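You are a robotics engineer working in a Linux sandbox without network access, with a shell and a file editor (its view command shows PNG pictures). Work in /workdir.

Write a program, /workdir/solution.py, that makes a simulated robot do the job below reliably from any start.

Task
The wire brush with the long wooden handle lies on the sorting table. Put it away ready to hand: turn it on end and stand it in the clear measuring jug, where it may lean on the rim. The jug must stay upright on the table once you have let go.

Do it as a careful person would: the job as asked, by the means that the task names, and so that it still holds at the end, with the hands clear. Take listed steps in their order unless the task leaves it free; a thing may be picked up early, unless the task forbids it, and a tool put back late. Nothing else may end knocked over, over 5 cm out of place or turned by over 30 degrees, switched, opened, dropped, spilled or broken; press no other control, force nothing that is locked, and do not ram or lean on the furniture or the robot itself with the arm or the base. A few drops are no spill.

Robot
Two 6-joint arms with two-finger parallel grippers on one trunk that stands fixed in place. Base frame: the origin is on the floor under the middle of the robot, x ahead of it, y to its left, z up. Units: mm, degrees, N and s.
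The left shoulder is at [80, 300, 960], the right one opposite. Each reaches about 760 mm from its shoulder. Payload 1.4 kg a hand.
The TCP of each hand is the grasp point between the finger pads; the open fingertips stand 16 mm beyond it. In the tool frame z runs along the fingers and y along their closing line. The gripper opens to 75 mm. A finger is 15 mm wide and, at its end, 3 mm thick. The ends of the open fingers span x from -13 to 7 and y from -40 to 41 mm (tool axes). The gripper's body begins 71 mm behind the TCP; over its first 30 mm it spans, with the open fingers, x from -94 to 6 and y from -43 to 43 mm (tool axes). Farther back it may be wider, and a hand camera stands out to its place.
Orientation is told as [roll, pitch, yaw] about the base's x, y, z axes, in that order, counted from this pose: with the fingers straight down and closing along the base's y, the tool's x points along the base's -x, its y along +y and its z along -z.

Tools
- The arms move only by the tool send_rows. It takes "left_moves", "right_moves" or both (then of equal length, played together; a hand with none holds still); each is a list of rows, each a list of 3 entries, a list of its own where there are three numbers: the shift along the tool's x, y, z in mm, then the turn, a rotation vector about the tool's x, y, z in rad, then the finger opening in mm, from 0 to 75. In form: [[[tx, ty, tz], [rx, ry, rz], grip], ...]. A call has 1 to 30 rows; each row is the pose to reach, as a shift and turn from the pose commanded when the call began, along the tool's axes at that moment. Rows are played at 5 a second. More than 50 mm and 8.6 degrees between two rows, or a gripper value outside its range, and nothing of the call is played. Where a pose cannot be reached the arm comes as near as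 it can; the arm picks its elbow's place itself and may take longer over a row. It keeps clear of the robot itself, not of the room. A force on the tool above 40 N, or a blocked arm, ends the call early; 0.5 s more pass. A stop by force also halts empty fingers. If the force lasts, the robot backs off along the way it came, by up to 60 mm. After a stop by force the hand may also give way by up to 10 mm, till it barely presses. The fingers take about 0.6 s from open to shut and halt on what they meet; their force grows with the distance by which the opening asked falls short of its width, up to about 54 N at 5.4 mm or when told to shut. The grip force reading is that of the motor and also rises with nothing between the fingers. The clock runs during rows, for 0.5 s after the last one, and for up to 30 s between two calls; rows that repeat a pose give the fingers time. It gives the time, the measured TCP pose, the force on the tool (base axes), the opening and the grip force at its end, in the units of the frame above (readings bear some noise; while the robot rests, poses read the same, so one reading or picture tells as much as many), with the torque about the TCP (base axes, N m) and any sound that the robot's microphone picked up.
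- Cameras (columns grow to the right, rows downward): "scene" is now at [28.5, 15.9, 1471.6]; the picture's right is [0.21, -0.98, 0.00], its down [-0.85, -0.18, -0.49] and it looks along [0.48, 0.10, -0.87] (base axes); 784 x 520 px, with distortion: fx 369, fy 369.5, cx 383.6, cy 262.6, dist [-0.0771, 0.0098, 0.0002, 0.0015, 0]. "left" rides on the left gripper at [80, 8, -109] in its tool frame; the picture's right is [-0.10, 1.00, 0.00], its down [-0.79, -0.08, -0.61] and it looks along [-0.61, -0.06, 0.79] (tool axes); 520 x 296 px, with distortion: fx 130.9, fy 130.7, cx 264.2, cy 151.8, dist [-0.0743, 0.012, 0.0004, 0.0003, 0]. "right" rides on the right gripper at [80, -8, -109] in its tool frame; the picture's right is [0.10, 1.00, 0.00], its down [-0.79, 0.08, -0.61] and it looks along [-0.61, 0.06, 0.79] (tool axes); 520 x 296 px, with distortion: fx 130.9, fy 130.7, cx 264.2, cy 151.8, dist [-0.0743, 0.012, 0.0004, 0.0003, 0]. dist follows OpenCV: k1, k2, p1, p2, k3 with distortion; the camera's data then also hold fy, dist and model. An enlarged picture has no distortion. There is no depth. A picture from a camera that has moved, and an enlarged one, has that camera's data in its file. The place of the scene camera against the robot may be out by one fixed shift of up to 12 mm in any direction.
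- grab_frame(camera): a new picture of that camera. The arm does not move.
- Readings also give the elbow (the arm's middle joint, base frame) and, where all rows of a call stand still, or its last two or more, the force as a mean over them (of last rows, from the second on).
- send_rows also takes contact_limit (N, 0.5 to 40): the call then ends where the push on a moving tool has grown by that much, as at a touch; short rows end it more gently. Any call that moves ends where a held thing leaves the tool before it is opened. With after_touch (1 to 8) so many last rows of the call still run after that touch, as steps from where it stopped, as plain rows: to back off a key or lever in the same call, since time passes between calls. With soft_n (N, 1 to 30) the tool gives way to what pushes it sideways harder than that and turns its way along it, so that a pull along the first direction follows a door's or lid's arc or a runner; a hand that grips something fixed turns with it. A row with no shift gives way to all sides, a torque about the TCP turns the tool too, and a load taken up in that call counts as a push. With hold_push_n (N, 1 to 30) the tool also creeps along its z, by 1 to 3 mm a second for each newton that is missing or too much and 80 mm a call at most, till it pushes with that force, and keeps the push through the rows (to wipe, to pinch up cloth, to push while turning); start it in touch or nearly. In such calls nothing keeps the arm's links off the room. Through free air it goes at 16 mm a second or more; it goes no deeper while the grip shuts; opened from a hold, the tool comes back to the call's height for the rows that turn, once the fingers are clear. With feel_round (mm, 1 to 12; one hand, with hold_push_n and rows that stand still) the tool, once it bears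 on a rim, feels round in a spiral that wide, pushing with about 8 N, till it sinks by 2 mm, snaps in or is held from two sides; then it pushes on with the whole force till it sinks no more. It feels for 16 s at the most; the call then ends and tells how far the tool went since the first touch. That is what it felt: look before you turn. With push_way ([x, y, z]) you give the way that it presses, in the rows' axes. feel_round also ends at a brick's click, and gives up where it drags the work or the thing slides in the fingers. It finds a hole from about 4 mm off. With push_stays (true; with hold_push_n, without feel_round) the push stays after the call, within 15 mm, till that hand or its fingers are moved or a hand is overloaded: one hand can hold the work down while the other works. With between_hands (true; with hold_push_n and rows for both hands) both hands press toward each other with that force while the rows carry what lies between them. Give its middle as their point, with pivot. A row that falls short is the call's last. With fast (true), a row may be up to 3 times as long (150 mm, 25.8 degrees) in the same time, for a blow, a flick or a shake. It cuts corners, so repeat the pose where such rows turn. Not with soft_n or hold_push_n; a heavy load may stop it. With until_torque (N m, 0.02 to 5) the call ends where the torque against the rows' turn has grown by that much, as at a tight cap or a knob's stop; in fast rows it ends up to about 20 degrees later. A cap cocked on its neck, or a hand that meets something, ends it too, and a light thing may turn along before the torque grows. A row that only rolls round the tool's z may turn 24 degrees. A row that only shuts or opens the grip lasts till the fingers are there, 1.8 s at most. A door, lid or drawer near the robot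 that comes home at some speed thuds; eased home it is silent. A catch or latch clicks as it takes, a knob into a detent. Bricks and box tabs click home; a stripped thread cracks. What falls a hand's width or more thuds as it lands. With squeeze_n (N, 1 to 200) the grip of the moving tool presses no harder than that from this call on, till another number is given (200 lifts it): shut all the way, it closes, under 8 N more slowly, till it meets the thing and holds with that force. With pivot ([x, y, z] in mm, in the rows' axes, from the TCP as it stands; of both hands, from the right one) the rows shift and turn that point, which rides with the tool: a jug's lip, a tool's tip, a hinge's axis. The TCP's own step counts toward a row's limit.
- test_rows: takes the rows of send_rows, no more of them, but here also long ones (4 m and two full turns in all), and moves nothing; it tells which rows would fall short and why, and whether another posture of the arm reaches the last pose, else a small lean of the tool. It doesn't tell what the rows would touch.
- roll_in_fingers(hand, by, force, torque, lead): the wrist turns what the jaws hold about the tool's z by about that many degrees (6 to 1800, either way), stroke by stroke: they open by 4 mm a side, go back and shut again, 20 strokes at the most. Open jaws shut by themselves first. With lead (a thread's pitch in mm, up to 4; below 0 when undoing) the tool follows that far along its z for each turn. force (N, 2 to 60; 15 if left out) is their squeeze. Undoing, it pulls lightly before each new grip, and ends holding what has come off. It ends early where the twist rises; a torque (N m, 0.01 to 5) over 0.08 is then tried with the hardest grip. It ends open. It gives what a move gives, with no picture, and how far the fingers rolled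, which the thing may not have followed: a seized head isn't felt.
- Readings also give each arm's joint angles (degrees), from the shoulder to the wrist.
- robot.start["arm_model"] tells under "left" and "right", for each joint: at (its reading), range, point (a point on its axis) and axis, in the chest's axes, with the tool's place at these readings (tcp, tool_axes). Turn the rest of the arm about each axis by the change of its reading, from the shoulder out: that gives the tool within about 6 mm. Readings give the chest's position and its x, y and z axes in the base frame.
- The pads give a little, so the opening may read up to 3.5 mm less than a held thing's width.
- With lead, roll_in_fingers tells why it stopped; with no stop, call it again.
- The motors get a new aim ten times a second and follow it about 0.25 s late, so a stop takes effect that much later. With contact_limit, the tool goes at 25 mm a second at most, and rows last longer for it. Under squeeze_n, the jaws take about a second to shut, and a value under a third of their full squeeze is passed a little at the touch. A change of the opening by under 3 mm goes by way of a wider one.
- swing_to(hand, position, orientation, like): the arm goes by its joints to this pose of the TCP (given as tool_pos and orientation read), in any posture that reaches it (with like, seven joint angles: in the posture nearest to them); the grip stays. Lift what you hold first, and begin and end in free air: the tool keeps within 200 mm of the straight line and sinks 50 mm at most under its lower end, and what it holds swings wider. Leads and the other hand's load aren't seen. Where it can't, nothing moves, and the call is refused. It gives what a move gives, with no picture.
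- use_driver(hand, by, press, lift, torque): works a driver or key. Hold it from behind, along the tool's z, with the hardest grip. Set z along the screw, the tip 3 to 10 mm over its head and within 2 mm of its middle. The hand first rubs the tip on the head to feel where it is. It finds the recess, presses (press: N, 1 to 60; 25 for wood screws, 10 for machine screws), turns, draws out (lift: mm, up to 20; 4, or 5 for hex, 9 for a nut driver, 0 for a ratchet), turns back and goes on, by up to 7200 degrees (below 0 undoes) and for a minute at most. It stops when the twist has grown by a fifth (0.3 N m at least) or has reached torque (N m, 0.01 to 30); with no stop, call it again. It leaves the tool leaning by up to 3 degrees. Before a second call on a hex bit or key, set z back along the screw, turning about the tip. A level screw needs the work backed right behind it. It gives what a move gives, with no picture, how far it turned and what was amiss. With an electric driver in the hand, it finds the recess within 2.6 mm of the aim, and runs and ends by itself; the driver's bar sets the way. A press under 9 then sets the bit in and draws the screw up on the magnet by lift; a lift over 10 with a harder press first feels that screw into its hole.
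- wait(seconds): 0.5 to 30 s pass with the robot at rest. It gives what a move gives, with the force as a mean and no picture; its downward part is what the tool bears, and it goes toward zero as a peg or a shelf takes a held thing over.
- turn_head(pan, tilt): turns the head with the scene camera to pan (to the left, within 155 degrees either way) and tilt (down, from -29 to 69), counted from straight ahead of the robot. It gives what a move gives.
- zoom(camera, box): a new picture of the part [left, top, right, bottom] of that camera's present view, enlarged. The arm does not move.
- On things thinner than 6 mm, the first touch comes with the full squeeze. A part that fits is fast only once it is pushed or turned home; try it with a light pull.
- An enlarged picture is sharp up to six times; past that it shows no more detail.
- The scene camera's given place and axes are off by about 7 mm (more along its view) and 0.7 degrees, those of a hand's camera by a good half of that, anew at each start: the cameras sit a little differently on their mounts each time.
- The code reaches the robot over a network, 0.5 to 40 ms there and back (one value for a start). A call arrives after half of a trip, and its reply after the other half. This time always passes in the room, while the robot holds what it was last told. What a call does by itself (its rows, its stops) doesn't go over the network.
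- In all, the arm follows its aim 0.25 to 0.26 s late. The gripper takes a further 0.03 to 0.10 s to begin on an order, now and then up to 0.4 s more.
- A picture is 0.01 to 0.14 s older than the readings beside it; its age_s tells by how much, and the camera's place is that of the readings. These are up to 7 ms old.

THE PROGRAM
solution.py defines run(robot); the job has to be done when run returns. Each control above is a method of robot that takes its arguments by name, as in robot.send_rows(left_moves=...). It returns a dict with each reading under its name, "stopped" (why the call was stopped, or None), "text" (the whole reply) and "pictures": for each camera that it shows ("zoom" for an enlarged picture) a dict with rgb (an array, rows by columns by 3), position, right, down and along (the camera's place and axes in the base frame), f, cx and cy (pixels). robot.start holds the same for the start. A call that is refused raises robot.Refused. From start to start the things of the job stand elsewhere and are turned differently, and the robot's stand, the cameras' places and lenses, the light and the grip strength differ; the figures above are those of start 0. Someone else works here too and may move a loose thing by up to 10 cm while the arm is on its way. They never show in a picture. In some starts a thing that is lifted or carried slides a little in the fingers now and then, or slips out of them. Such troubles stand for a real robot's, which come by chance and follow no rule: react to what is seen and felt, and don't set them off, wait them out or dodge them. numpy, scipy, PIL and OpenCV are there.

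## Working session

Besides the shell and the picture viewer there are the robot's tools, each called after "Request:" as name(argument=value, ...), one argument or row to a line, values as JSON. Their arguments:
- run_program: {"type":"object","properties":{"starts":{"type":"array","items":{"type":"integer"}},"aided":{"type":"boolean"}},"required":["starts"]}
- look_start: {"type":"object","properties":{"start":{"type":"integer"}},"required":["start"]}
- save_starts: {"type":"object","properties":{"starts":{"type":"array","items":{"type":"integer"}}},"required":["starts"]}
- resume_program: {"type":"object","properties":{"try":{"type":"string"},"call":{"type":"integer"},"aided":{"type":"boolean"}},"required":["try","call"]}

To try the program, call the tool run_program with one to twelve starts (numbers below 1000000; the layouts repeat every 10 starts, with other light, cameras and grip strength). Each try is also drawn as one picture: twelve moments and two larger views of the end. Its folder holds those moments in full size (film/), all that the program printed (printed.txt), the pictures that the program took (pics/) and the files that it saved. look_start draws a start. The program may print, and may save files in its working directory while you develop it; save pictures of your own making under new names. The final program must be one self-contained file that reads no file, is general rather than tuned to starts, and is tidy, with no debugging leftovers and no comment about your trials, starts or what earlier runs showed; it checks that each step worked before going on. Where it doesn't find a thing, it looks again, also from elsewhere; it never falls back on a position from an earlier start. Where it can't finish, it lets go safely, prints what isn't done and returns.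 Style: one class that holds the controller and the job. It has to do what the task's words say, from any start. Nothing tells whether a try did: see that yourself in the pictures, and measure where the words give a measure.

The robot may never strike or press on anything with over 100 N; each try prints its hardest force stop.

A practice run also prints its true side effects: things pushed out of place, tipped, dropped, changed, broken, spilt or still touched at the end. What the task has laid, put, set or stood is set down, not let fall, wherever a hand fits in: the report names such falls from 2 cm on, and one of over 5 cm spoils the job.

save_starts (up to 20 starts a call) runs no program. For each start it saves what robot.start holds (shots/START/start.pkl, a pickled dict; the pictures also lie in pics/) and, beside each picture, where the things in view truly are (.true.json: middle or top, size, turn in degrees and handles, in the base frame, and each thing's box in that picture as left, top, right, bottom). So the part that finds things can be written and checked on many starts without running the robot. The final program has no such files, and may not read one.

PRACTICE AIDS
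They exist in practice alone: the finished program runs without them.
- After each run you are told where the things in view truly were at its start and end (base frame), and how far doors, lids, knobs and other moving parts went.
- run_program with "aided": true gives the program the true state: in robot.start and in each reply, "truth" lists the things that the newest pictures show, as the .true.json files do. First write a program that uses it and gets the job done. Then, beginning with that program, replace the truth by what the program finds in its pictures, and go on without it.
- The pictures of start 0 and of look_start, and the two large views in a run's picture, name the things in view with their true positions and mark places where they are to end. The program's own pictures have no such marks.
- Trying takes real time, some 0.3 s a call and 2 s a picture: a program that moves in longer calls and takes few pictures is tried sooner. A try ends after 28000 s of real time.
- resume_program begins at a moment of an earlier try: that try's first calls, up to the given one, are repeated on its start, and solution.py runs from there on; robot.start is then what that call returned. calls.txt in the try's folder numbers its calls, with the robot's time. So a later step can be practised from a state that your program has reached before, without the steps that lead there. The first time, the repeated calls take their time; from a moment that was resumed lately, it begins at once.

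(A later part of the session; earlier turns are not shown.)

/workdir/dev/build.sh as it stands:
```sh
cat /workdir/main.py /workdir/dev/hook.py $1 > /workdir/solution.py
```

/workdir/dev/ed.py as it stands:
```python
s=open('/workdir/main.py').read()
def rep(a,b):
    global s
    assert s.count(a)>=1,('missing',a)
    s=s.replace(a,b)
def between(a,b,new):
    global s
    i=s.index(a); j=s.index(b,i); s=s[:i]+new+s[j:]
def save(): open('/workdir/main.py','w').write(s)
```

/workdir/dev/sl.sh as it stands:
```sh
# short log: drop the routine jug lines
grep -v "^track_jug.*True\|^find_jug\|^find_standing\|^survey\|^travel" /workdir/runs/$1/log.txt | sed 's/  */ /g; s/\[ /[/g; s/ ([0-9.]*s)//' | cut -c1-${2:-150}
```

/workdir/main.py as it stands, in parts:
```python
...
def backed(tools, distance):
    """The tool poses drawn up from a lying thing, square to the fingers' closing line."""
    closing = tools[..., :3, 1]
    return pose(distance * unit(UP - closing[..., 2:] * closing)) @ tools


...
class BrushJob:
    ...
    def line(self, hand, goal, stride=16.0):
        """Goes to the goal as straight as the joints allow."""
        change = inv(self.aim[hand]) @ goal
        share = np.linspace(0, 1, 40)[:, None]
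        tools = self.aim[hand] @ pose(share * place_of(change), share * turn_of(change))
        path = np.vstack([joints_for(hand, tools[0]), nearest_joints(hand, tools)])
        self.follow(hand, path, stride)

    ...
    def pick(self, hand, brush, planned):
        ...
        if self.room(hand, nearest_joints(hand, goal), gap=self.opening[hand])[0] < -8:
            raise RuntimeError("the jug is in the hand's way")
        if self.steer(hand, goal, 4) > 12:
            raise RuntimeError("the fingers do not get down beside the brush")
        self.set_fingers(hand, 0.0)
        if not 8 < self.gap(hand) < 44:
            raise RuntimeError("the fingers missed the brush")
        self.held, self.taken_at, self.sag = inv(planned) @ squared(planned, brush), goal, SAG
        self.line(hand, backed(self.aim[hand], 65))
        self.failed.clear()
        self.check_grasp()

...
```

Request:
resume_program(
  try="015_start69",
  call=14,
  aided=true,
)

```text
start 69: the program ran to its end; ended at 137 s after 73 calls; force stops 0; side effects: none; picture: runs/016_start69/film.png
truly, at the start (base frame, mm): wire brush middle [646.0, -1.0, 740.0], turned 150.0 degrees; measuring jug middle [511.0, -87.0, 792.0], turned -71.0 degrees; buckle middle [384.0, 527.0, 744.0], turned -90.0 degrees; buckle middle [455.0, 521.0, 745.0], turned 72.0 degrees; buckle middle [411.0, 560.0, 754.0], turned -46.0 degrees; buckle middle [348.0, 560.0, 751.0], turned -37.0 degrees; buckle middle [534.0, 529.0, 739.0], turned 106.0 degrees; buckle middle [494.0, 559.0, 745.0], turned 98.0 degrees; buckle middle [456.0, 588.0, 752.0], turned 17.0 degrees; buckle middle [287.0, 566.0, 740.0], turned -49.0 degrees; buckle middle [320.0, 601.0, 762.0], turned 111.0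 degrees; buckle middle [562.0, 563.0, 745.0], turned 173.0 degrees; buckle middle [512.0, 605.0, 746.0], turned 158.0 degrees; buckle middle [437.0, 644.0, 769.0], turned -75.0 degrees; buckle middle [383.0, 648.0, 775.0], turned 80.0 degrees; buckle middle [317.0, 626.0, 736.0], turned 53.0 degrees
truly, at the end (base frame, mm): wire brush middle [523.0, -81.0, 856.0], turned 102.0 degrees; measuring jug middle [511.0, -87.0, 792.0], turned -71.0 degrees; buckle middle [349.0, 557.0, 748.0], turned -39.0 degrees; buckle middle [316.0, 605.0, 756.0], turned 108.0 degrees; buckle middle [287.0, 565.0, 738.0], turned -52.0 degrees; buckle middle [388.0, 526.0, 739.0], turned -86.0 degrees; buckle middle [411.0, 560.0, 752.0], turned -47.0 degrees; buckle middle [286.0, 641.0, 755.0], turned 22.0 degrees; buckle middle [325.0, 655.0, 762.0], turned 56.0 degrees; buckle middle [384.0, 644.0, 769.0], turned 81.0 degrees; buckle middle [454.0, 523.0, 740.0], turned 64.0 degrees; buckle middle [288.0, 683.0, 763.0], turned -30.0 degrees; buckle middle [346.0, 697.0, 775.0], turned 11.0 degrees; buckle middle [456.0, 586.0, 747.0], turned 25.0 degrees; buckle middle [438.0, 647.0, 764.0], turned -82.0 degrees; buckle middle [214.0, 676.0, 742.0], turned -135.0 degrees
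Done: the brush stands in the upright jug.
```

```bash
cd /workdir && sh dev/sl.sh 016_start69 150 | head -20 | sed 's/ h \[[^]]*\]//g'
```

```text
find_lying_brush #4 [662.6 -74.9] 146 err c [13.6 -14.9 0. ] (33.0, 0.0) [0.8, 0.53, 0.53, 0.52]
choose_grasp #4 left at [40. 2.5 -5.4] z [-7.7 2.7 -5.8] x [6.4 3.2 -6.9] serves False q [-25.8 80.1 43.1 5.7 -21.9 -14.6] room [4.6 15.1]
pick
 #5 t40.5 l n16 [597 288 1014] F[-10 0 -4] g49.9 
 #6 t44.0 l n15 [632 -30 894] F[-9 4 0] g49.9 
brush_below #7 err c [30.7 -35. 4.7] [(0.76, 0.81, 0.86)]
 #8 t45.3 l n3 [629 -37 895] F[-1 0 0] g49.9 
 #10 t48.0 l n9 [638 -42 798] F[-2 1 1] g49.9 
 #11 t49.1 l n3 [642 -40 803] F[13 -6 -2] g49.9 
 #12 t50.3 l n3 [638 -43 795] F[-1 1 1] g49.9 
brush_below #13 err c [1.7 -9.5 14.4] [(0.64, 0.66, 0.91)]
 #15 t52.2 l n4 [626 -31 790] F[10 -5 -1] g49.9 
brush_below #16 err c [2.4 -3.4 16.6] [(0.69, 0.67, 1.0)]
 #18 t54.0 l n5 [619 -43 754] F[-4 3 3] g49.9 
 #19 t55.1 l n3 [619 -43 753] F[4 0 4] g49.8 
 #20 t56.3 l n3 [618 -43 753] F[3 0 3] g49.8 
 #21 t57.8 l n4 [623 -46 758] F[2 0 2] g30.1 BRUSH [655 -63 742] y146 t14 z719 
 #22 t59.7 l n7 [619 -15 778] F[0 1 -3] g30.1 BRUSH [647 -35 757] y146 t16 z719 
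brush_in_fingers #23 [38.2 0.6 -6. ] turn [10.4 -2.2 -0.8] was [40. 2.5 -5.4] err c [3.2 -1.9 11.5] (0.81, 0.65, 0.66)
lay_down
```

```bash
cd /workdir/dev && cat > t.py <<'E'
from ed import *
rep('''        self.line(hand, backed(self.aim[hand], 65))''','''        self.line(hand, backed(goal, 70))''')
save()
E
python t.py; cd ..; cp main.py dev/main_v3.py; sh dev/build.sh; awk 'length>100' main.py; python -m pyflakes main.py 2>&1 | head
```

```text
python3.13: No module named pyflakes
```

Request:
run_program(
  starts=[70,77,79,80,87,89,90,99],
  aided=true,
)

```text
start 70: the program ran to its end; ended at 90 s after 41 calls; force stops 0; side effects: none; picture: runs/017_start70/film.png
truly, at the start (base frame, mm): wire brush middle [711.0, -139.0, 740.0], turned -5.0 degrees; measuring jug middle [493.0, -4.0, 792.0], turned 86.0 degrees; buckle middle [419.0, 491.0, 744.0], turned -90.0 degrees; buckle middle [490.0, 486.0, 745.0], turned 72.0 degrees; buckle middle [383.0, 525.0, 751.0], turned -37.0 degrees; buckle middle [447.0, 525.0, 754.0], turned -46.0 degrees; buckle middle [323.0, 531.0, 740.0], turned -49.0 degrees; buckle middle [529.0, 524.0, 745.0], turned 98.0 degrees; buckle middle [355.0, 566.0, 762.0], turned 111.0 degrees; buckle middle [570.0, 494.0, 739.0], turned 106.0 degrees; buckle middle [492.0, 553.0, 752.0], turned 17.0 degrees; buckle middle [352.0, 591.0, 736.0], turned 53.0 degrees; buckle middle [419.0, 613.0, 775.0], turned 80.0 degrees; buckle middle [598.0, 528.0, 745.0], turned 173.0 degrees; buckle middle [548.0, 570.0, 746.0], turned 158.0 degrees; buckle middle [322.0, 604.0, 757.0], turned 17.0 degrees
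truly, at the end (base frame, mm): wire brush middle [452.0, 213.0, 740.0], turned 43.0 degrees; measuring jug middle [493.0, -4.0, 792.0], turned 86.0 degrees; buckle middle [351.0, 569.0, 756.0], turned 108.0 degrees; buckle middle [323.0, 530.0, 738.0], turned -50.0 degrees; buckle middle [386.0, 521.0, 747.0], turned -42.0 degrees; buckle middle [322.0, 606.0, 755.0], turned 22.0 degrees; buckle middle [360.0, 620.0, 761.0], turned 49.0 degrees; buckle middle [325.0, 647.0, 762.0], turned -31.0 degrees; buckle middle [420.0, 608.0, 769.0], turned 83.0 degrees; buckle middle [352.0, 590.0, 736.0], turned 51.0 degrees; buckle middle [424.0, 492.0, 738.0], turned -90.0 degrees; buckle middle [446.0, 525.0, 752.0], turned -47.0 degrees; buckle middle [382.0, 662.0, 773.0], turned 12.0 degrees; buckle middle [249.0, 640.0, 742.0], turned -135.0 degrees; buckle middle [326.0, 693.0, 779.0], turned -138.0 degrees; buckle middle [400.0, 623.0, 746.0], turned 126.0 degrees
Setback: the controller broke the call off; the robot may have moved.
Setback: the right arm fell short of its goal.
Setback: the right arm fell short of its goal.
Setback: the right arm fell short of its goal.
Setback: the right arm fell short of its goal.
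Setback: the right arm fell short of its goal.
Setback: the right arm fell short of its goal.
Setback: the right arm fell short of its goal.
Setback: the right arm fell short of its goal.
Setback: the right arm fell short of its goal.
Setback: the right arm fell short of its goal.
Setback: the right arm fell short of its goal.
Setback: the right arm fell short of its goal.
Setback: the right arm fell short of its goal.
Setback: the right arm fell short of its goal.
Not done: the brush was not seen standing in the jug.

start 77: the program ran to its end; ended at 99 s after 54 calls; force stops 0; side effects: none; picture: runs/017_start77/film.png
truly, at the start (base frame, mm): wire brush middle [604.0, 14.0, 740.0], turned 150.0 degrees; measuring jug middle [503.0, -71.0, 792.0], turned 133.0 degrees; buckle middle [419.0, 562.0, 744.0], turned -90.0 degrees; buckle middle [490.0, 556.0, 745.0], turned 72.0 degrees; buckle middle [383.0, 596.0, 751.0], turned -37.0 degrees; buckle middle [447.0, 595.0, 754.0], turned -46.0 degrees; buckle middle [323.0, 601.0, 740.0], turned -49.0 degrees; buckle middle [570.0, 564.0, 739.0], turned 106.0 degrees; buckle middle [529.0, 595.0, 745.0], turned 98.0 degrees; buckle middle [492.0, 624.0, 752.0], turned 17.0 degrees; buckle middle [355.0, 637.0, 762.0], turned 111.0 degrees; buckle middle [598.0, 598.0, 745.0], turned 173.0 degrees; buckle middle [548.0, 640.0, 746.0], turned 158.0 degrees; buckle middle [419.0, 684.0, 775.0], turned 80.0 degrees; buckle middle [322.0, 675.0, 757.0], turned 17.0 degrees; buckle middle [472.0, 679.0, 769.0], turned -75.0 degrees
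truly, at the end (base frame, mm): wire brush middle [417.0, 261.0, 740.0], turned 120.0 degrees; measuring jug middle [503.0, -71.0, 792.0], turned 133.0 degrees; buckle middle [384.0, 593.0, 748.0], turned -37.0 degrees; buckle middle [323.0, 601.0, 738.0], turned -50.0 degrees; buckle middle [351.0, 640.0, 756.0], turned 108.0 degrees; buckle middle [474.0, 682.0, 764.0], turned -81.0 degrees; buckle middle [420.0, 679.0, 769.0], turned 81.0 degrees; net-lined basket middle [851.0, 499.0, 787.0], turned 117.0 degrees; buckle middle [360.0, 690.0, 762.0], turned 56.0 degrees; buckle middle [322.0, 677.0, 755.0], turned 23.0 degrees; basket net middle [860.0, 502.0, 762.0], its own corners [[1151.0, 449.0, 721.0], [979.0, 750.0, 722.0], [584.0, 542.0, 721.0], [724.0, 249.0, 722.0]], 55% lying open
Setback: the controller broke the call off; the robot may have moved.
Setback: the left arm fell short of its goal.
Setback: the left arm fell short of its goal.
Setback: the left arm fell short of its goal.
Setback: the left arm fell short of its goal.
Setback: the left arm fell short of its goal.
Setback: the left arm fell short of its goal.
Setback: the left arm fell short of its goal.
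Setback: the left arm fell short of its goal.
Setback: the left arm fell short of its goal.
Setback: the left arm fell short of its goal.
Setback: the left arm fell short of its goal.
Setback: the left arm fell short of its goal.
Setback: the left arm fell short of its goal.
Setback: the left arm fell short of its goal.
Not done: the brush was not seen standing in the jug.

start 79: the program ran to its end; ended at 154 s after 89 calls; force stops 0; side effects: jug tipped; jug was pushed out of place; jug was dropped, not set down; picture: runs/017_start79/film.png
truly, at the start (base frame, mm): wire brush middle [646.0, -1.0, 740.0], turned 150.0 degrees; measuring jug middle [511.0, -87.0, 792.0], turned -71.0 degrees; buckle middle [384.0, 527.0, 744.0], turned -90.0 degrees; buckle middle [455.0, 521.0, 745.0], turned 72.0 degrees; buckle middle [411.0, 560.0, 754.0], turned -46.0 degrees; buckle middle [348.0, 560.0, 751.0], turned -37.0 degrees; buckle middle [534.0, 529.0, 739.0], turned 106.0 degrees; buckle middle [494.0, 559.0, 745.0], turned 98.0 degrees; buckle middle [456.0, 588.0, 752.0], turned 17.0 degrees; buckle middle [287.0, 566.0, 740.0], turned -49.0 degrees; buckle middle [320.0, 601.0, 762.0], turned 111.0 degrees; buckle middle [562.0, 563.0, 745.0], turned 173.0 degrees; buckle middle [512.0, 605.0, 746.0], turned 158.0 degrees; buckle middle [437.0, 644.0, 769.0], turned -75.0 degrees; buckle middle [383.0, 648.0, 775.0], turned 80.0 degrees; buckle middle [317.0, 626.0, 736.0], turned 53.0 degrees
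truly, at the end (base frame, mm): wire brush middle [422.0, 225.0, 740.0], turned 134.0 degrees; measuring jug middle [128.0, -253.0, 57.0], turned 115.0 degrees
Setback: the brush is no longer where it was.
Setback: the brush slipped out of the fingers.
Setback: the controller broke the call off; the robot may have moved.
Setback: the left arm fell short of its goal.
Setback: the left arm fell short of its goal.
Setback: the left arm fell short of its goal.
Setback: the left arm fell short of its goal.
Setback: the left arm fell short of its goal.
Setback: the left arm fell short of its goal.
Setback: the left arm fell short of its goal.
Setback: the left arm fell short of its goal.
Setback: the left arm fell short of its goal.
Setback: the left arm fell short of its goal.
Setback: the left arm fell short of its goal.
Setback: the left arm fell short of its goal.
Not done: the brush was not seen standing in the jug.

start 80: the program ran to its end; ended at 89 s after 41 calls; force stops 0; side effects: none; picture: runs/017_start80/film.png
truly, at the start (base frame, mm): wire brush middle [711.0, -139.0, 740.0], turned -5.0 degrees; measuring jug middle [493.0, -4.0, 792.0], turned 86.0 degrees; buckle middle [419.0, 491.0, 744.0], turned -90.0 degrees; buckle middle [490.0, 486.0, 745.0], turned 72.0 degrees; buckle middle [383.0, 525.0, 751.0], turned -37.0 degrees; buckle middle [447.0, 525.0, 754.0], turned -46.0 degrees; buckle middle [323.0, 531.0, 740.0], turned -49.0 degrees; buckle middle [529.0, 524.0, 745.0], turned 98.0 degrees; buckle middle [355.0, 566.0, 762.0], turned 111.0 degrees; buckle middle [570.0, 494.0, 739.0], turned 106.0 degrees; buckle middle [492.0, 553.0, 752.0], turned 17.0 degrees; buckle middle [422.0, 583.0, 746.0],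 turned 57.0 degrees; buckle middle [419.0, 613.0, 775.0], turned 80.0 degrees; buckle middle [598.0, 528.0, 745.0], turned 173.0 degrees; buckle middle [548.0, 570.0, 746.0], turned 158.0 degrees; buckle middle [322.0, 604.0, 757.0], turned 17.0 degrees
truly, at the end (base frame, mm): wire brush middle [425.0, 213.0, 740.0], turned 47.0 degrees; measuring jug middle [493.0, -4.0, 792.0], turned 86.0 degrees; buckle middle [351.0, 569.0, 756.0], turned 108.0 degrees; buckle middle [323.0, 530.0, 738.0], turned -50.0 degrees; buckle middle [386.0, 521.0, 747.0], turned -42.0 degrees; buckle middle [321.0, 606.0, 755.0], turned 23.0 degrees; buckle middle [360.0, 620.0, 761.0], turned 49.0 degrees; buckle middle [324.0, 647.0, 763.0], turned -28.0 degrees; buckle middle [420.0, 608.0, 769.0], turned 84.0 degrees; buckle middle [424.0, 492.0, 738.0], turned -89.0 degrees; buckle middle [446.0, 525.0, 752.0], turned -48.0 degrees; buckle middle [382.0, 662.0, 774.0], turned 11.0 degrees; buckle middle [249.0, 640.0, 742.0], turned -135.0 degrees; buckle middle [327.0, 694.0, 779.0], turned -137.0 degrees; buckle middle [400.0, 624.0, 746.0], turned 126.0 degrees; buckle middle [286.0, 691.0, 767.0], turned 179.0 degrees
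Setback: the controller broke the call off; the robot may have moved.
Setback: the right arm fell short of its goal.
Setback: the right arm fell short of its goal.
Setback: the right arm fell short of its goal.
Setback: the right arm fell short of its goal.
Setback: the right arm fell short of its goal.
Setback: the right arm fell short of its goal.
Setback: the right arm fell short of its goal.
Setback: the right arm fell short of its goal.
Setback: the right arm fell short of its goal.
Setback: the right arm fell short of its goal.
Setback: the right arm fell short of its goal.
Setback: the right arm fell short of its goal.
Setback: the right arm fell short of its goal.
Setback: the right arm fell short of its goal.
Not done: the brush was not seen standing in the jug.

start 87: the program ran to its end; ended at 106 s after 67 calls; force stops 0; side effects: none; picture: runs/017_start87/film.png
truly, at the start (base frame, mm): wire brush middle [604.0, 14.0, 740.0], turned 150.0 degrees; measuring jug middle [503.0, -71.0, 792.0], turned 133.0 degrees; buckle middle [419.0, 562.0, 744.0], turned -90.0 degrees; buckle middle [490.0, 556.0, 745.0], turned 72.0 degrees; buckle middle [383.0, 596.0, 751.0], turned -37.0 degrees; buckle middle [447.0, 595.0, 754.0], turned -46.0 degrees; buckle middle [323.0, 601.0, 740.0], turned -49.0 degrees; buckle middle [570.0, 564.0, 739.0], turned 106.0 degrees; buckle middle [529.0, 595.0, 745.0], turned 98.0 degrees; buckle middle [492.0, 624.0, 752.0], turned 17.0 degrees; buckle middle [355.0, 637.0, 762.0], turned 111.0 degrees; buckle middle [598.0, 598.0, 745.0], turned 173.0 degrees; buckle middle [548.0, 640.0, 746.0], turned 158.0 degrees; buckle middle [419.0, 684.0, 775.0], turned 80.0 degrees; buckle middle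 [322.0, 675.0, 757.0], turned 17.0 degrees; buckle middle [472.0, 679.0, 769.0], turned -75.0 degrees
truly, at the end (base frame, mm): wire brush middle [505.0, -91.0, 856.0], turned 110.0 degrees; measuring jug middle [503.0, -71.0, 792.0], turned 133.0 degrees; buckle middle [385.0, 592.0, 747.0], turned -40.0 degrees; buckle middle [323.0, 601.0, 738.0], turned -50.0 degrees; buckle middle [351.0, 640.0, 756.0], turned 108.0 degrees; buckle middle [424.0, 562.0, 738.0], turned -87.0 degrees; buckle middle [446.0, 596.0, 752.0], turned -47.0 degrees; buckle middle [322.0, 676.0, 755.0], turned 22.0 degrees; buckle middle [360.0, 690.0, 762.0], turned 56.0 degrees; buckle middle [420.0, 679.0, 769.0], turned 81.0 degrees; buckle middle [490.0, 558.0, 740.0], turned 65.0 degrees; buckle middle [491.0, 621.0, 747.0], turned 26.0 degrees; buckle middle [474.0, 682.0, 764.0], turned -81.0 degrees; buckle middle [531.0, 594.0, 741.0], turned 106.0 degrees; buckle middle [529.0, 668.0, 754.0], turned -111.0 degrees; buckle middle [547.0, 640.0, 745.0], turned 157.0 degrees
Done: the brush stands in the upright jug.

start 89: the program ran to its end; ended at 97 s after 49 calls; force stops 0; side effects: none; picture: runs/017_start89/film.png
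truly, at the start (base frame, mm): wire brush middle [646.0, -1.0, 740.0], turned 150.0 degrees; measuring jug middle [511.0, -87.0, 792.0], turned -71.0 degrees; buckle middle [384.0, 527.0, 744.0], turned -90.0 degrees; buckle middle [455.0, 521.0, 745.0], turned 72.0 degrees; buckle middle [411.0, 560.0, 754.0], turned -46.0 degrees; buckle middle [348.0, 560.0, 751.0], turned -37.0 degrees; buckle middle [534.0, 529.0, 739.0], turned 106.0 degrees; buckle middle [494.0, 559.0, 745.0], turned 98.0 degrees; buckle middle [456.0, 588.0, 752.0], turned 17.0 degrees; buckle middle [287.0, 566.0, 740.0], turned -49.0 degrees; buckle middle [320.0, 601.0, 762.0], turned 111.0 degrees; buckle middle [562.0, 563.0, 745.0], turned 173.0 degrees; buckle middle [512.0, 605.0, 746.0], turned 158.0 degrees; buckle middle [437.0, 644.0, 769.0], turned -75.0 degrees; buckle middle [383.0, 648.0, 775.0], turned 80.0 degrees; buckle middle [317.0, 626.0, 736.0], turned 53.0 degrees
truly, at the end (base frame, mm): wire brush middle [349.0, 205.0, 740.0], turned 89.0 degrees; measuring jug middle [511.0, -87.0, 792.0], turned -71.0 degrees; buckle middle [455.0, 523.0, 740.0], turned 63.0 degrees; buckle middle [389.0, 527.0, 738.0], turned -86.0 degrees; buckle middle [411.0, 560.0, 752.0], turned -47.0 degrees; buckle middle [349.0, 557.0, 748.0], turned -38.0 degrees; buckle middle [495.0, 558.0, 741.0], turned 106.0 degrees; buckle middle [456.0, 586.0, 748.0], turned 26.0 degrees; buckle middle [539.0, 527.0, 729.0], turned 103.0 degrees; buckle middle [512.0, 605.0, 745.0], turned 157.0 degrees; buckle middle [560.0, 563.0, 739.0], turned -177.0 degrees; buckle middle [494.0, 633.0, 755.0], turned -111.0 degrees; buckle middle [547.0, 630.0, 745.0], turned 17.0 degrees; buckle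 middle [596.0, 605.0, 742.0], turned 63.0 degrees; buckle middle [571.0, 678.0, 745.0], turned 20.0 degrees; buckle middle [293.0, 729.0, 779.0], turned -138.0 degrees
Setback: the controller broke the call off; the robot may have moved.
Setback: the left arm fell short of its goal.
Setback: the left arm fell short of its goal.
Setback: the left arm fell short of its goal.
Setback: the left arm fell short of its goal.
Setback: the left arm fell short of its goal.
Setback: the left arm fell short of its goal.
Setback: the left arm fell short of its goal.
Setback: the left arm fell short of its goal.
Setback: the left arm fell short of its goal.
Setback: the left arm fell short of its goal.
Setback: the left arm fell short of its goal.
Setback: the left arm fell short of its goal.
Setback: the left arm fell short of its goal.
Setback: the left arm fell short of its goal.
Not done: the brush was not seen standing in the jug.

start 90: the program ran to its end; ended at 94 s after 41 calls; force stops 0; side effects: none; picture: runs/017_start90/film.png
truly, at the start (base frame, mm): wire brush middle [711.0, -139.0, 740.0], turned -5.0 degrees; measuring jug middle [493.0, -4.0, 792.0], turned 86.0 degrees; buckle middle [419.0, 491.0, 744.0], turned -90.0 degrees; buckle middle [490.0, 486.0, 745.0], turned 72.0 degrees; buckle middle [383.0, 525.0, 751.0], turned -37.0 degrees; buckle middle [447.0, 525.0, 754.0], turned -46.0 degrees; buckle middle [323.0, 531.0, 740.0], turned -49.0 degrees; buckle middle [355.0, 566.0, 762.0], turned 111.0 degrees; buckle middle [529.0, 524.0, 745.0], turned 98.0 degrees; buckle middle [570.0, 494.0, 739.0], turned 106.0 degrees; buckle middle [492.0, 553.0, 752.0], turned 17.0 degrees; buckle middle [422.0, 583.0, 746.0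], turned 57.0 degrees; buckle middle [419.0, 613.0, 775.0], turned 80.0 degrees; buckle middle [598.0, 528.0, 745.0], turned 173.0 degrees; buckle middle [322.0, 604.0, 757.0], turned 17.0 degrees; buckle middle [548.0, 570.0, 746.0], turned 158.0 degrees
truly, at the end (base frame, mm): wire brush middle [423.0, 213.0, 740.0], turned 45.0 degrees; measuring jug middle [493.0, -4.0, 792.0], turned 86.0 degrees; buckle middle [351.0, 568.0, 756.0], turned 113.0 degrees; buckle middle [323.0, 530.0, 738.0], turned -49.0 degrees; buckle middle [386.0, 521.0, 747.0], turned -40.0 degrees; buckle middle [322.0, 605.0, 755.0], turned 21.0 degrees; buckle middle [360.0, 620.0, 763.0], turned 41.0 degrees; buckle middle [324.0, 647.0, 763.0], turned -30.0 degrees; buckle middle [420.0, 607.0, 769.0], turned 86.0 degrees; buckle middle [425.0, 492.0, 737.0], turned -89.0 degrees; buckle middle [447.0, 525.0, 752.0], turned -47.0 degrees; buckle middle [383.0, 663.0, 776.0], turned 15.0 degrees; buckle middle [249.0, 640.0, 742.0], turned -135.0 degrees; buckle middle [327.0, 694.0, 779.0], turned -134.0 degrees; buckle middle [286.0, 692.0, 766.0], turned 176.0 degrees; buckle middle [473.0, 612.0, 765.0], turned -76.0 degrees
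Setback: the controller broke the call off; the robot may have moved.
Setback: the right arm fell short of its goal.
Setback: the controller broke the call off; the robot may have moved.
Setback: the right arm fell short of its goal.
Setback: the right arm fell short of its goal.
Setback: the right arm fell short of its goal.
Setback: the right arm fell short of its goal.
Setback: the right arm fell short of its goal.
Setback: the right arm fell short of its goal.
Setback: the right arm fell short of its goal.
Setback: the right arm fell short of its goal.
Setback: the right arm fell short of its goal.
Setback: the right arm fell short of its goal.
Setback: the right arm fell short of its goal.
Setback: the right arm fell short of its goal.
Not done: the brush was not seen standing in the jug.

start 99: the program ran to its end; ended at 237 s after 150 calls; force stops 0; side effects: jug tipped; jug was pushed out of place; picture: runs/017_start99/film.png
truly, at the start (base frame, mm): wire brush middle [646.0, -1.0, 740.0], turned 150.0 degrees; measuring jug middle [511.0, -87.0, 792.0], turned -71.0 degrees; buckle middle [384.0, 527.0, 744.0], turned -90.0 degrees; buckle middle [455.0, 521.0, 745.0], turned 72.0 degrees; buckle middle [411.0, 560.0, 754.0], turned -46.0 degrees; buckle middle [348.0, 560.0, 751.0], turned -37.0 degrees; buckle middle [534.0, 529.0, 739.0], turned 106.0 degrees; buckle middle [494.0, 559.0, 745.0], turned 98.0 degrees; buckle middle [456.0, 588.0, 752.0], turned 17.0 degrees; buckle middle [287.0, 566.0, 740.0], turned -49.0 degrees; buckle middle [320.0, 601.0, 762.0], turned 111.0 degrees; buckle middle [562.0, 563.0, 745.0], turned 173.0 degrees; buckle middle [512.0, 605.0, 746.0], turned 158.0 degrees; buckle middle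 [437.0, 644.0, 769.0], turned -75.0 degrees; buckle middle [383.0, 648.0, 775.0], turned 80.0 degrees; buckle middle [317.0, 626.0, 736.0], turned 53.0 degrees
truly, at the end (base frame, mm): wire brush middle [392.0, 214.0, 734.0], turned -76.0 degrees; measuring jug middle [589.0, -88.0, 768.0], turned 30.0 degrees; buckle middle [293.0, 729.0, 779.0], turned -138.0 degrees; buckle middle [288.0, 683.0, 763.0], turned -28.0 degrees; buckle middle [286.0, 641.0, 754.0], turned 23.0 degrees; buckle middle [325.0, 655.0, 762.0], turned 56.0 degrees; buckle middle [316.0, 605.0, 756.0], turned 108.0 degrees; buckle middle [346.0, 697.0, 775.0], turned 11.0 degrees; buckle middle [250.0, 727.0, 766.0], turned 174.0 degrees; buckle middle [314.0, 767.0, 786.0], turned 157.0 degrees; buckle middle [384.0, 644.0, 769.0], turned 81.0 degrees; buckle middle [214.0, 676.0, 742.0], turned -135.0 degrees; buckle middle [287.0, 565.0, 738.0], turned -52.0 degrees; buckle middle [401.0, 713.0, 784.0], turned -69.0 degrees; buckle middle [350.0, 556.0, 747.0], turned -42.0 degrees; buckle middle [237.0, 814.0, 774.0], turned 16.0 degrees
Setback: the brush is no longer where it was.
Setback: the fingers do not get down beside the brush.
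Setback: the controller broke the call off; the robot may have moved.
Setback: the left arm fell short of its goal.
Setback: the controller broke the call off; the robot may have moved.
Setback: the left arm fell short of its goal.
Setback: the left arm fell short of its goal.
Setback: the left arm fell short of its goal.
Setback: the left arm fell short of its goal.
Setback: the left arm fell short of its goal.
Setback: the left arm fell short of its goal.
Setback: the left arm fell short of its goal.
Setback: the left arm fell short of its goal.
Not done: the brush was not seen standing in the jug.
```

```bash
cd /workdir; df -h /workdir /tmp | cat; du -sh runs; uptime; ps aux --sort=-%cpu | head -4 | cut -c1-150; sed -n 20,30p runs/017_start70/calls.txt | cut -c1-200; sh dev/sl.sh 017_start70 170 | sed -n '17,34p'
```

```text
Filesystem      Size  Used Avail Use% Mounted on
/dev/vda        252G  5.1G   77G   7% /
/dev/vda        252G  5.1G   77G   7% /
3.4G	runs
 13:15:06 up 13:03,  0 users,  load average: 0.02, 0.01, 0.00
USER       PID %CPU %MEM    VSZ   RSS TTY      STAT START   TIME COMMAND
root      5377  0.5  0.0      0     0 ?        I    11:26   0:33 [kdamond.0]
root         1  0.2  0.3  64820 12976 ?        S<Ll 00:11   2:11 /process_api --firecracker-init --addr 0.0.0.0:2024 --max-ws-buffer-size 32768 --bloc
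20 38.6 s send_rows
21 39.8 s send_rows
22 40.9 s send_rows
23 42.0 s send_rows
24 43.7 s send_rows
25 46.0 s send_rows
26 53.4 s send_rows
27 58.7 s send_rows
28 63.0 s send_rows
29 65.2 s send_rows
30 67.4 s send_rows
 #19 t36.8 r n30 [407 182 799] F[-5 -9 0] g17.8 BRUSH [439 195 788] y44 t6 z755 
 #20 t38.6 r n6 [414 188 756] F[-6 -8 2] g17.8 BRUSH [445 202 748] y44 t4 z720 
 #21 t39.8 r n3 [416 193 752] F[-2 -3 3] g17.8 BRUSH [448 207 745] y44 t2 z720 
 #22 t40.9 r n3 [420 198 748] F[-6 -8 4] g17.8 BRUSH [452 213 741] y44 t1 z720 
 #23 t42.0 r n3 [420 199 748] F[-2 -4 2] g17.8 
 #24 t43.7 r n4 [421 197 749] F[2 1 1] g72.2 BRUSH [452 213 740] y43 t2 z720 {'right hand out of reach, approached as far as the arm can': "row 1 (row 1: the arm can't ta
 #25 t46.0 r n9 [406 179 824] F[2 2 0] g72.3 
PRINT Setback: the controller broke the call off; the robot may have moved.
 #27 t53.4 r n4 [564 -160 1093] F[0 0 -4] g72.3 
PRINT Setback: the right arm fell short of its goal.
 #28 t58.7 r n19 [441 -555 1260] F[3 -2 5] g72.3 
 #29 t63.0 r n19 [90 -677 1051] F[0 -3 3] g72.3 
PRINT Setback: the right arm fell short of its goal.
 #30 t65.2 r n3 [90 -676 1050] F[0 -2 1] g72.3 
PRINT Setback: the right arm fell short of its goal.
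 #31 t67.4 r n3 [89 -678 1049] F[1 3 -3] g72.3 
PRINT Setback: the right arm fell short of its goal.
 #32 t69.5 r n3 [90 -677 1049] F[0 1 -1] g72.3 
```

```bash
cd /workdir && for s in 77 79 80 89 90 99; do echo == $s; sh dev/sl.sh 017_start$s 140 | grep -B2 -A1 "broke"; done; grep -h "JUG" runs/017_start79/log.txt runs/017_start99/log.txt | sed 's/  */ /g' | cut -c1-170
```

```text
== 77
choose_grasp #35 left at [-70. 0. -6.] z [1.7 0. -9.8] x [9.8 -0. 1.7] serves True q [-18.7 61.3 68.3 57.8 6.7 41.5] room [100.2 24.6]
pick
PRINT Setback: the controller broke the call off; the robot may have moved.
find_lying_brush #40 [434. 273.4] 119 err c [17. 12.4 0. ] h [17.5 12.2 0. ] (33.0, 0.0) [0.84, 0.53, 0.51, 0.49]
== 79
choose_grasp #72 left at [-55. 0. -6.] z [1.7 0. -9.8] x [9.8 -0. 1.7] serves True q [-20. 68.4 54. 66.6 4.2 24.8] room [77.1 24.6]
pick
PRINT Setback: the controller broke the call off; the robot may have moved.
find_lying_brush #77 [433.4 221.4] 135 err c [11.4 -3.6 0. ] h [12. -2.5 0. ] (33.0, 0.0) [0.9, 0.6, 0.58, 0.54]
== 80
 #24 t43.8 r n4 [384 209 750] F[1 5 0] g71.4 BRUSH [425 213 740] y47 t1 z718 
 #25 t46.1 r n9 [388 186 826] F[-3 -4 0] g71.4 
PRINT Setback: the controller broke the call off; the robot may have moved.
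 #27 t53.6 r n4 [561 -152 1160] F[-5 -1 -4] g71.4 
== 89
choose_grasp #30 left at [-70. 0. -6.] z [3.4 0. -9.4] x [9.4 -0. 3.4] serves True q [-41.1 50.4 95.2 47.7 15.1 47.8] room [49.2 24.5]
pick
PRINT Setback: the controller broke the call off; the robot may have moved.
find_lying_brush #35 [359. 209.2] 89 err c [10. 4.2 0. ] h [10.1 4.2 0. ] (33.0, 0.0) [0.81, 0.61, 0.57, 0.56]
== 90
 #24 t43.7 r n4 [391 203 750] F[0 2 0] g71.6 BRUSH [423 213 740] y45 t1 z718 {'right hand out of reach, approached as far as the arm can': "
 #25 t46.0 r n9 [380 181 823] F[-1 -1 -2] g71.6 
PRINT Setback: the controller broke the call off; the robot may have moved.
 #27 t53.6 r n4 [584 -171 1151] F[0 0 -2] g71.6 
PRINT Setback: the right arm fell short of its goal.
PRINT Setback: the controller broke the call off; the robot may have moved.
 #29 t65.0 r n21 [90 -840 1266] F[1 5 -3] g71.6 
== 99
choose_grasp #132 left at [-40. 0. 1.] z [6.4 0. -7.7] x [-7.7 0. -6.4] serves False q [3.6 31.9 132.5 5.4 -38.9 73.9] room [423.7 17.8]
pick
PRINT Setback: the controller broke the call off; the robot may have moved.
find_lying_brush #140 [387.1 210. ] -74 err c [7.6 -0.5 -0.4] h [6.1 -1. -1. ] (15.0, 84.0) [0.99, 0.77, 0.64, 0.62]
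--
 #141 t212.5 l n21 [265 190 905] F[3 1 0] g71.8 {'left hand out of reach, approached as far as the arm can': 'row 8 (row 8: joint 6 at its e
PRINT Setback: the left arm fell short of its goal.
PRINT Setback: the controller broke the call off; the robot may have moved.
 #143 t221.5 l n21 [244 604 1095] F[-1 -4 -5] g71.8 {'left hand out of reach, approached as far as the arm can': 'row 8 (row 8: joint 4 at i
 #32 t53.2 l n3 [607 -53 755] F[ 7 -2 0] g55.8 JUG [510 -88 792] y-70 t0 z720 
 #78 t128.8 l n19 [269 -29 778] F[ 5 -7 -1] g71.8 JUG [ 263 -278 199] y56 t55 z71 {'heard': 'thud'}
 #79 t130.5 l n6 [273 -50 838] F[ 0 0 -2] g71.8 JUG [ 128 -253 57] y115 t86 z-23 {'heard': 'thud'}
 #48 t78.4 r n8 [495 37 805] F[3 5 0] g49.9 BRUSH [583 -19 740] y146 t0 z720 JUG [513 -94 793] y-14 t82 z686 
 #49 grab_frame JUG [513 -93 793] y-13 t82 z686
 #50 zoom BRUSH [584 -17 740] y146 t0 z720 JUG [519 -91 792] y-4 t83 z683
 #51 t80.4 r n6 [496 46 759] F[0 0 0] g49.9 BRUSH [602 9 735] y166 t90 z720 JUG [536 -85 786] y16 t86 z676 
 #52 t81.5 r n3 [494 44 754] F[-3 -4 3] g50.1 BRUSH [603 11 734] y168 t83 z717 JUG [551 -85 782] y17 t86 z680 
 #54 t84.3 r n4 [496 47 751] F[-3 -5 4] g36.4 BRUSH [587 -26 735] y143 t87 z719 JUG [ 539 -121 782] y24 t86 z680 
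 #55 t86.4 r n8 [483 34 805] F[ 0 1 -3] g36.4 BRUSH [572 -38 782] y143 t90 z762 JUG [ 534 -123 782] y28 t86 z680 
 #57 t92.9 r n21 [459 36 999] F[-8 -8 -7] g36.3 BRUSH [433 -37 912] y58 t71 z804 JUG [589 -88 768] y30 t86 z671 
```

```bash
cd /workdir; wc main.py; ls runs | tail -20
```

```text
 1085  6559 54457 main.py
014_start50
014_start51
014_start52
014_start53
014_start54
014_start55
014_start57
015_start60
015_start66
015_start67
015_start69
016_start69
017_start70
017_start77
017_start79
017_start80
017_start87
017_start89
017_start90
017_start99
```

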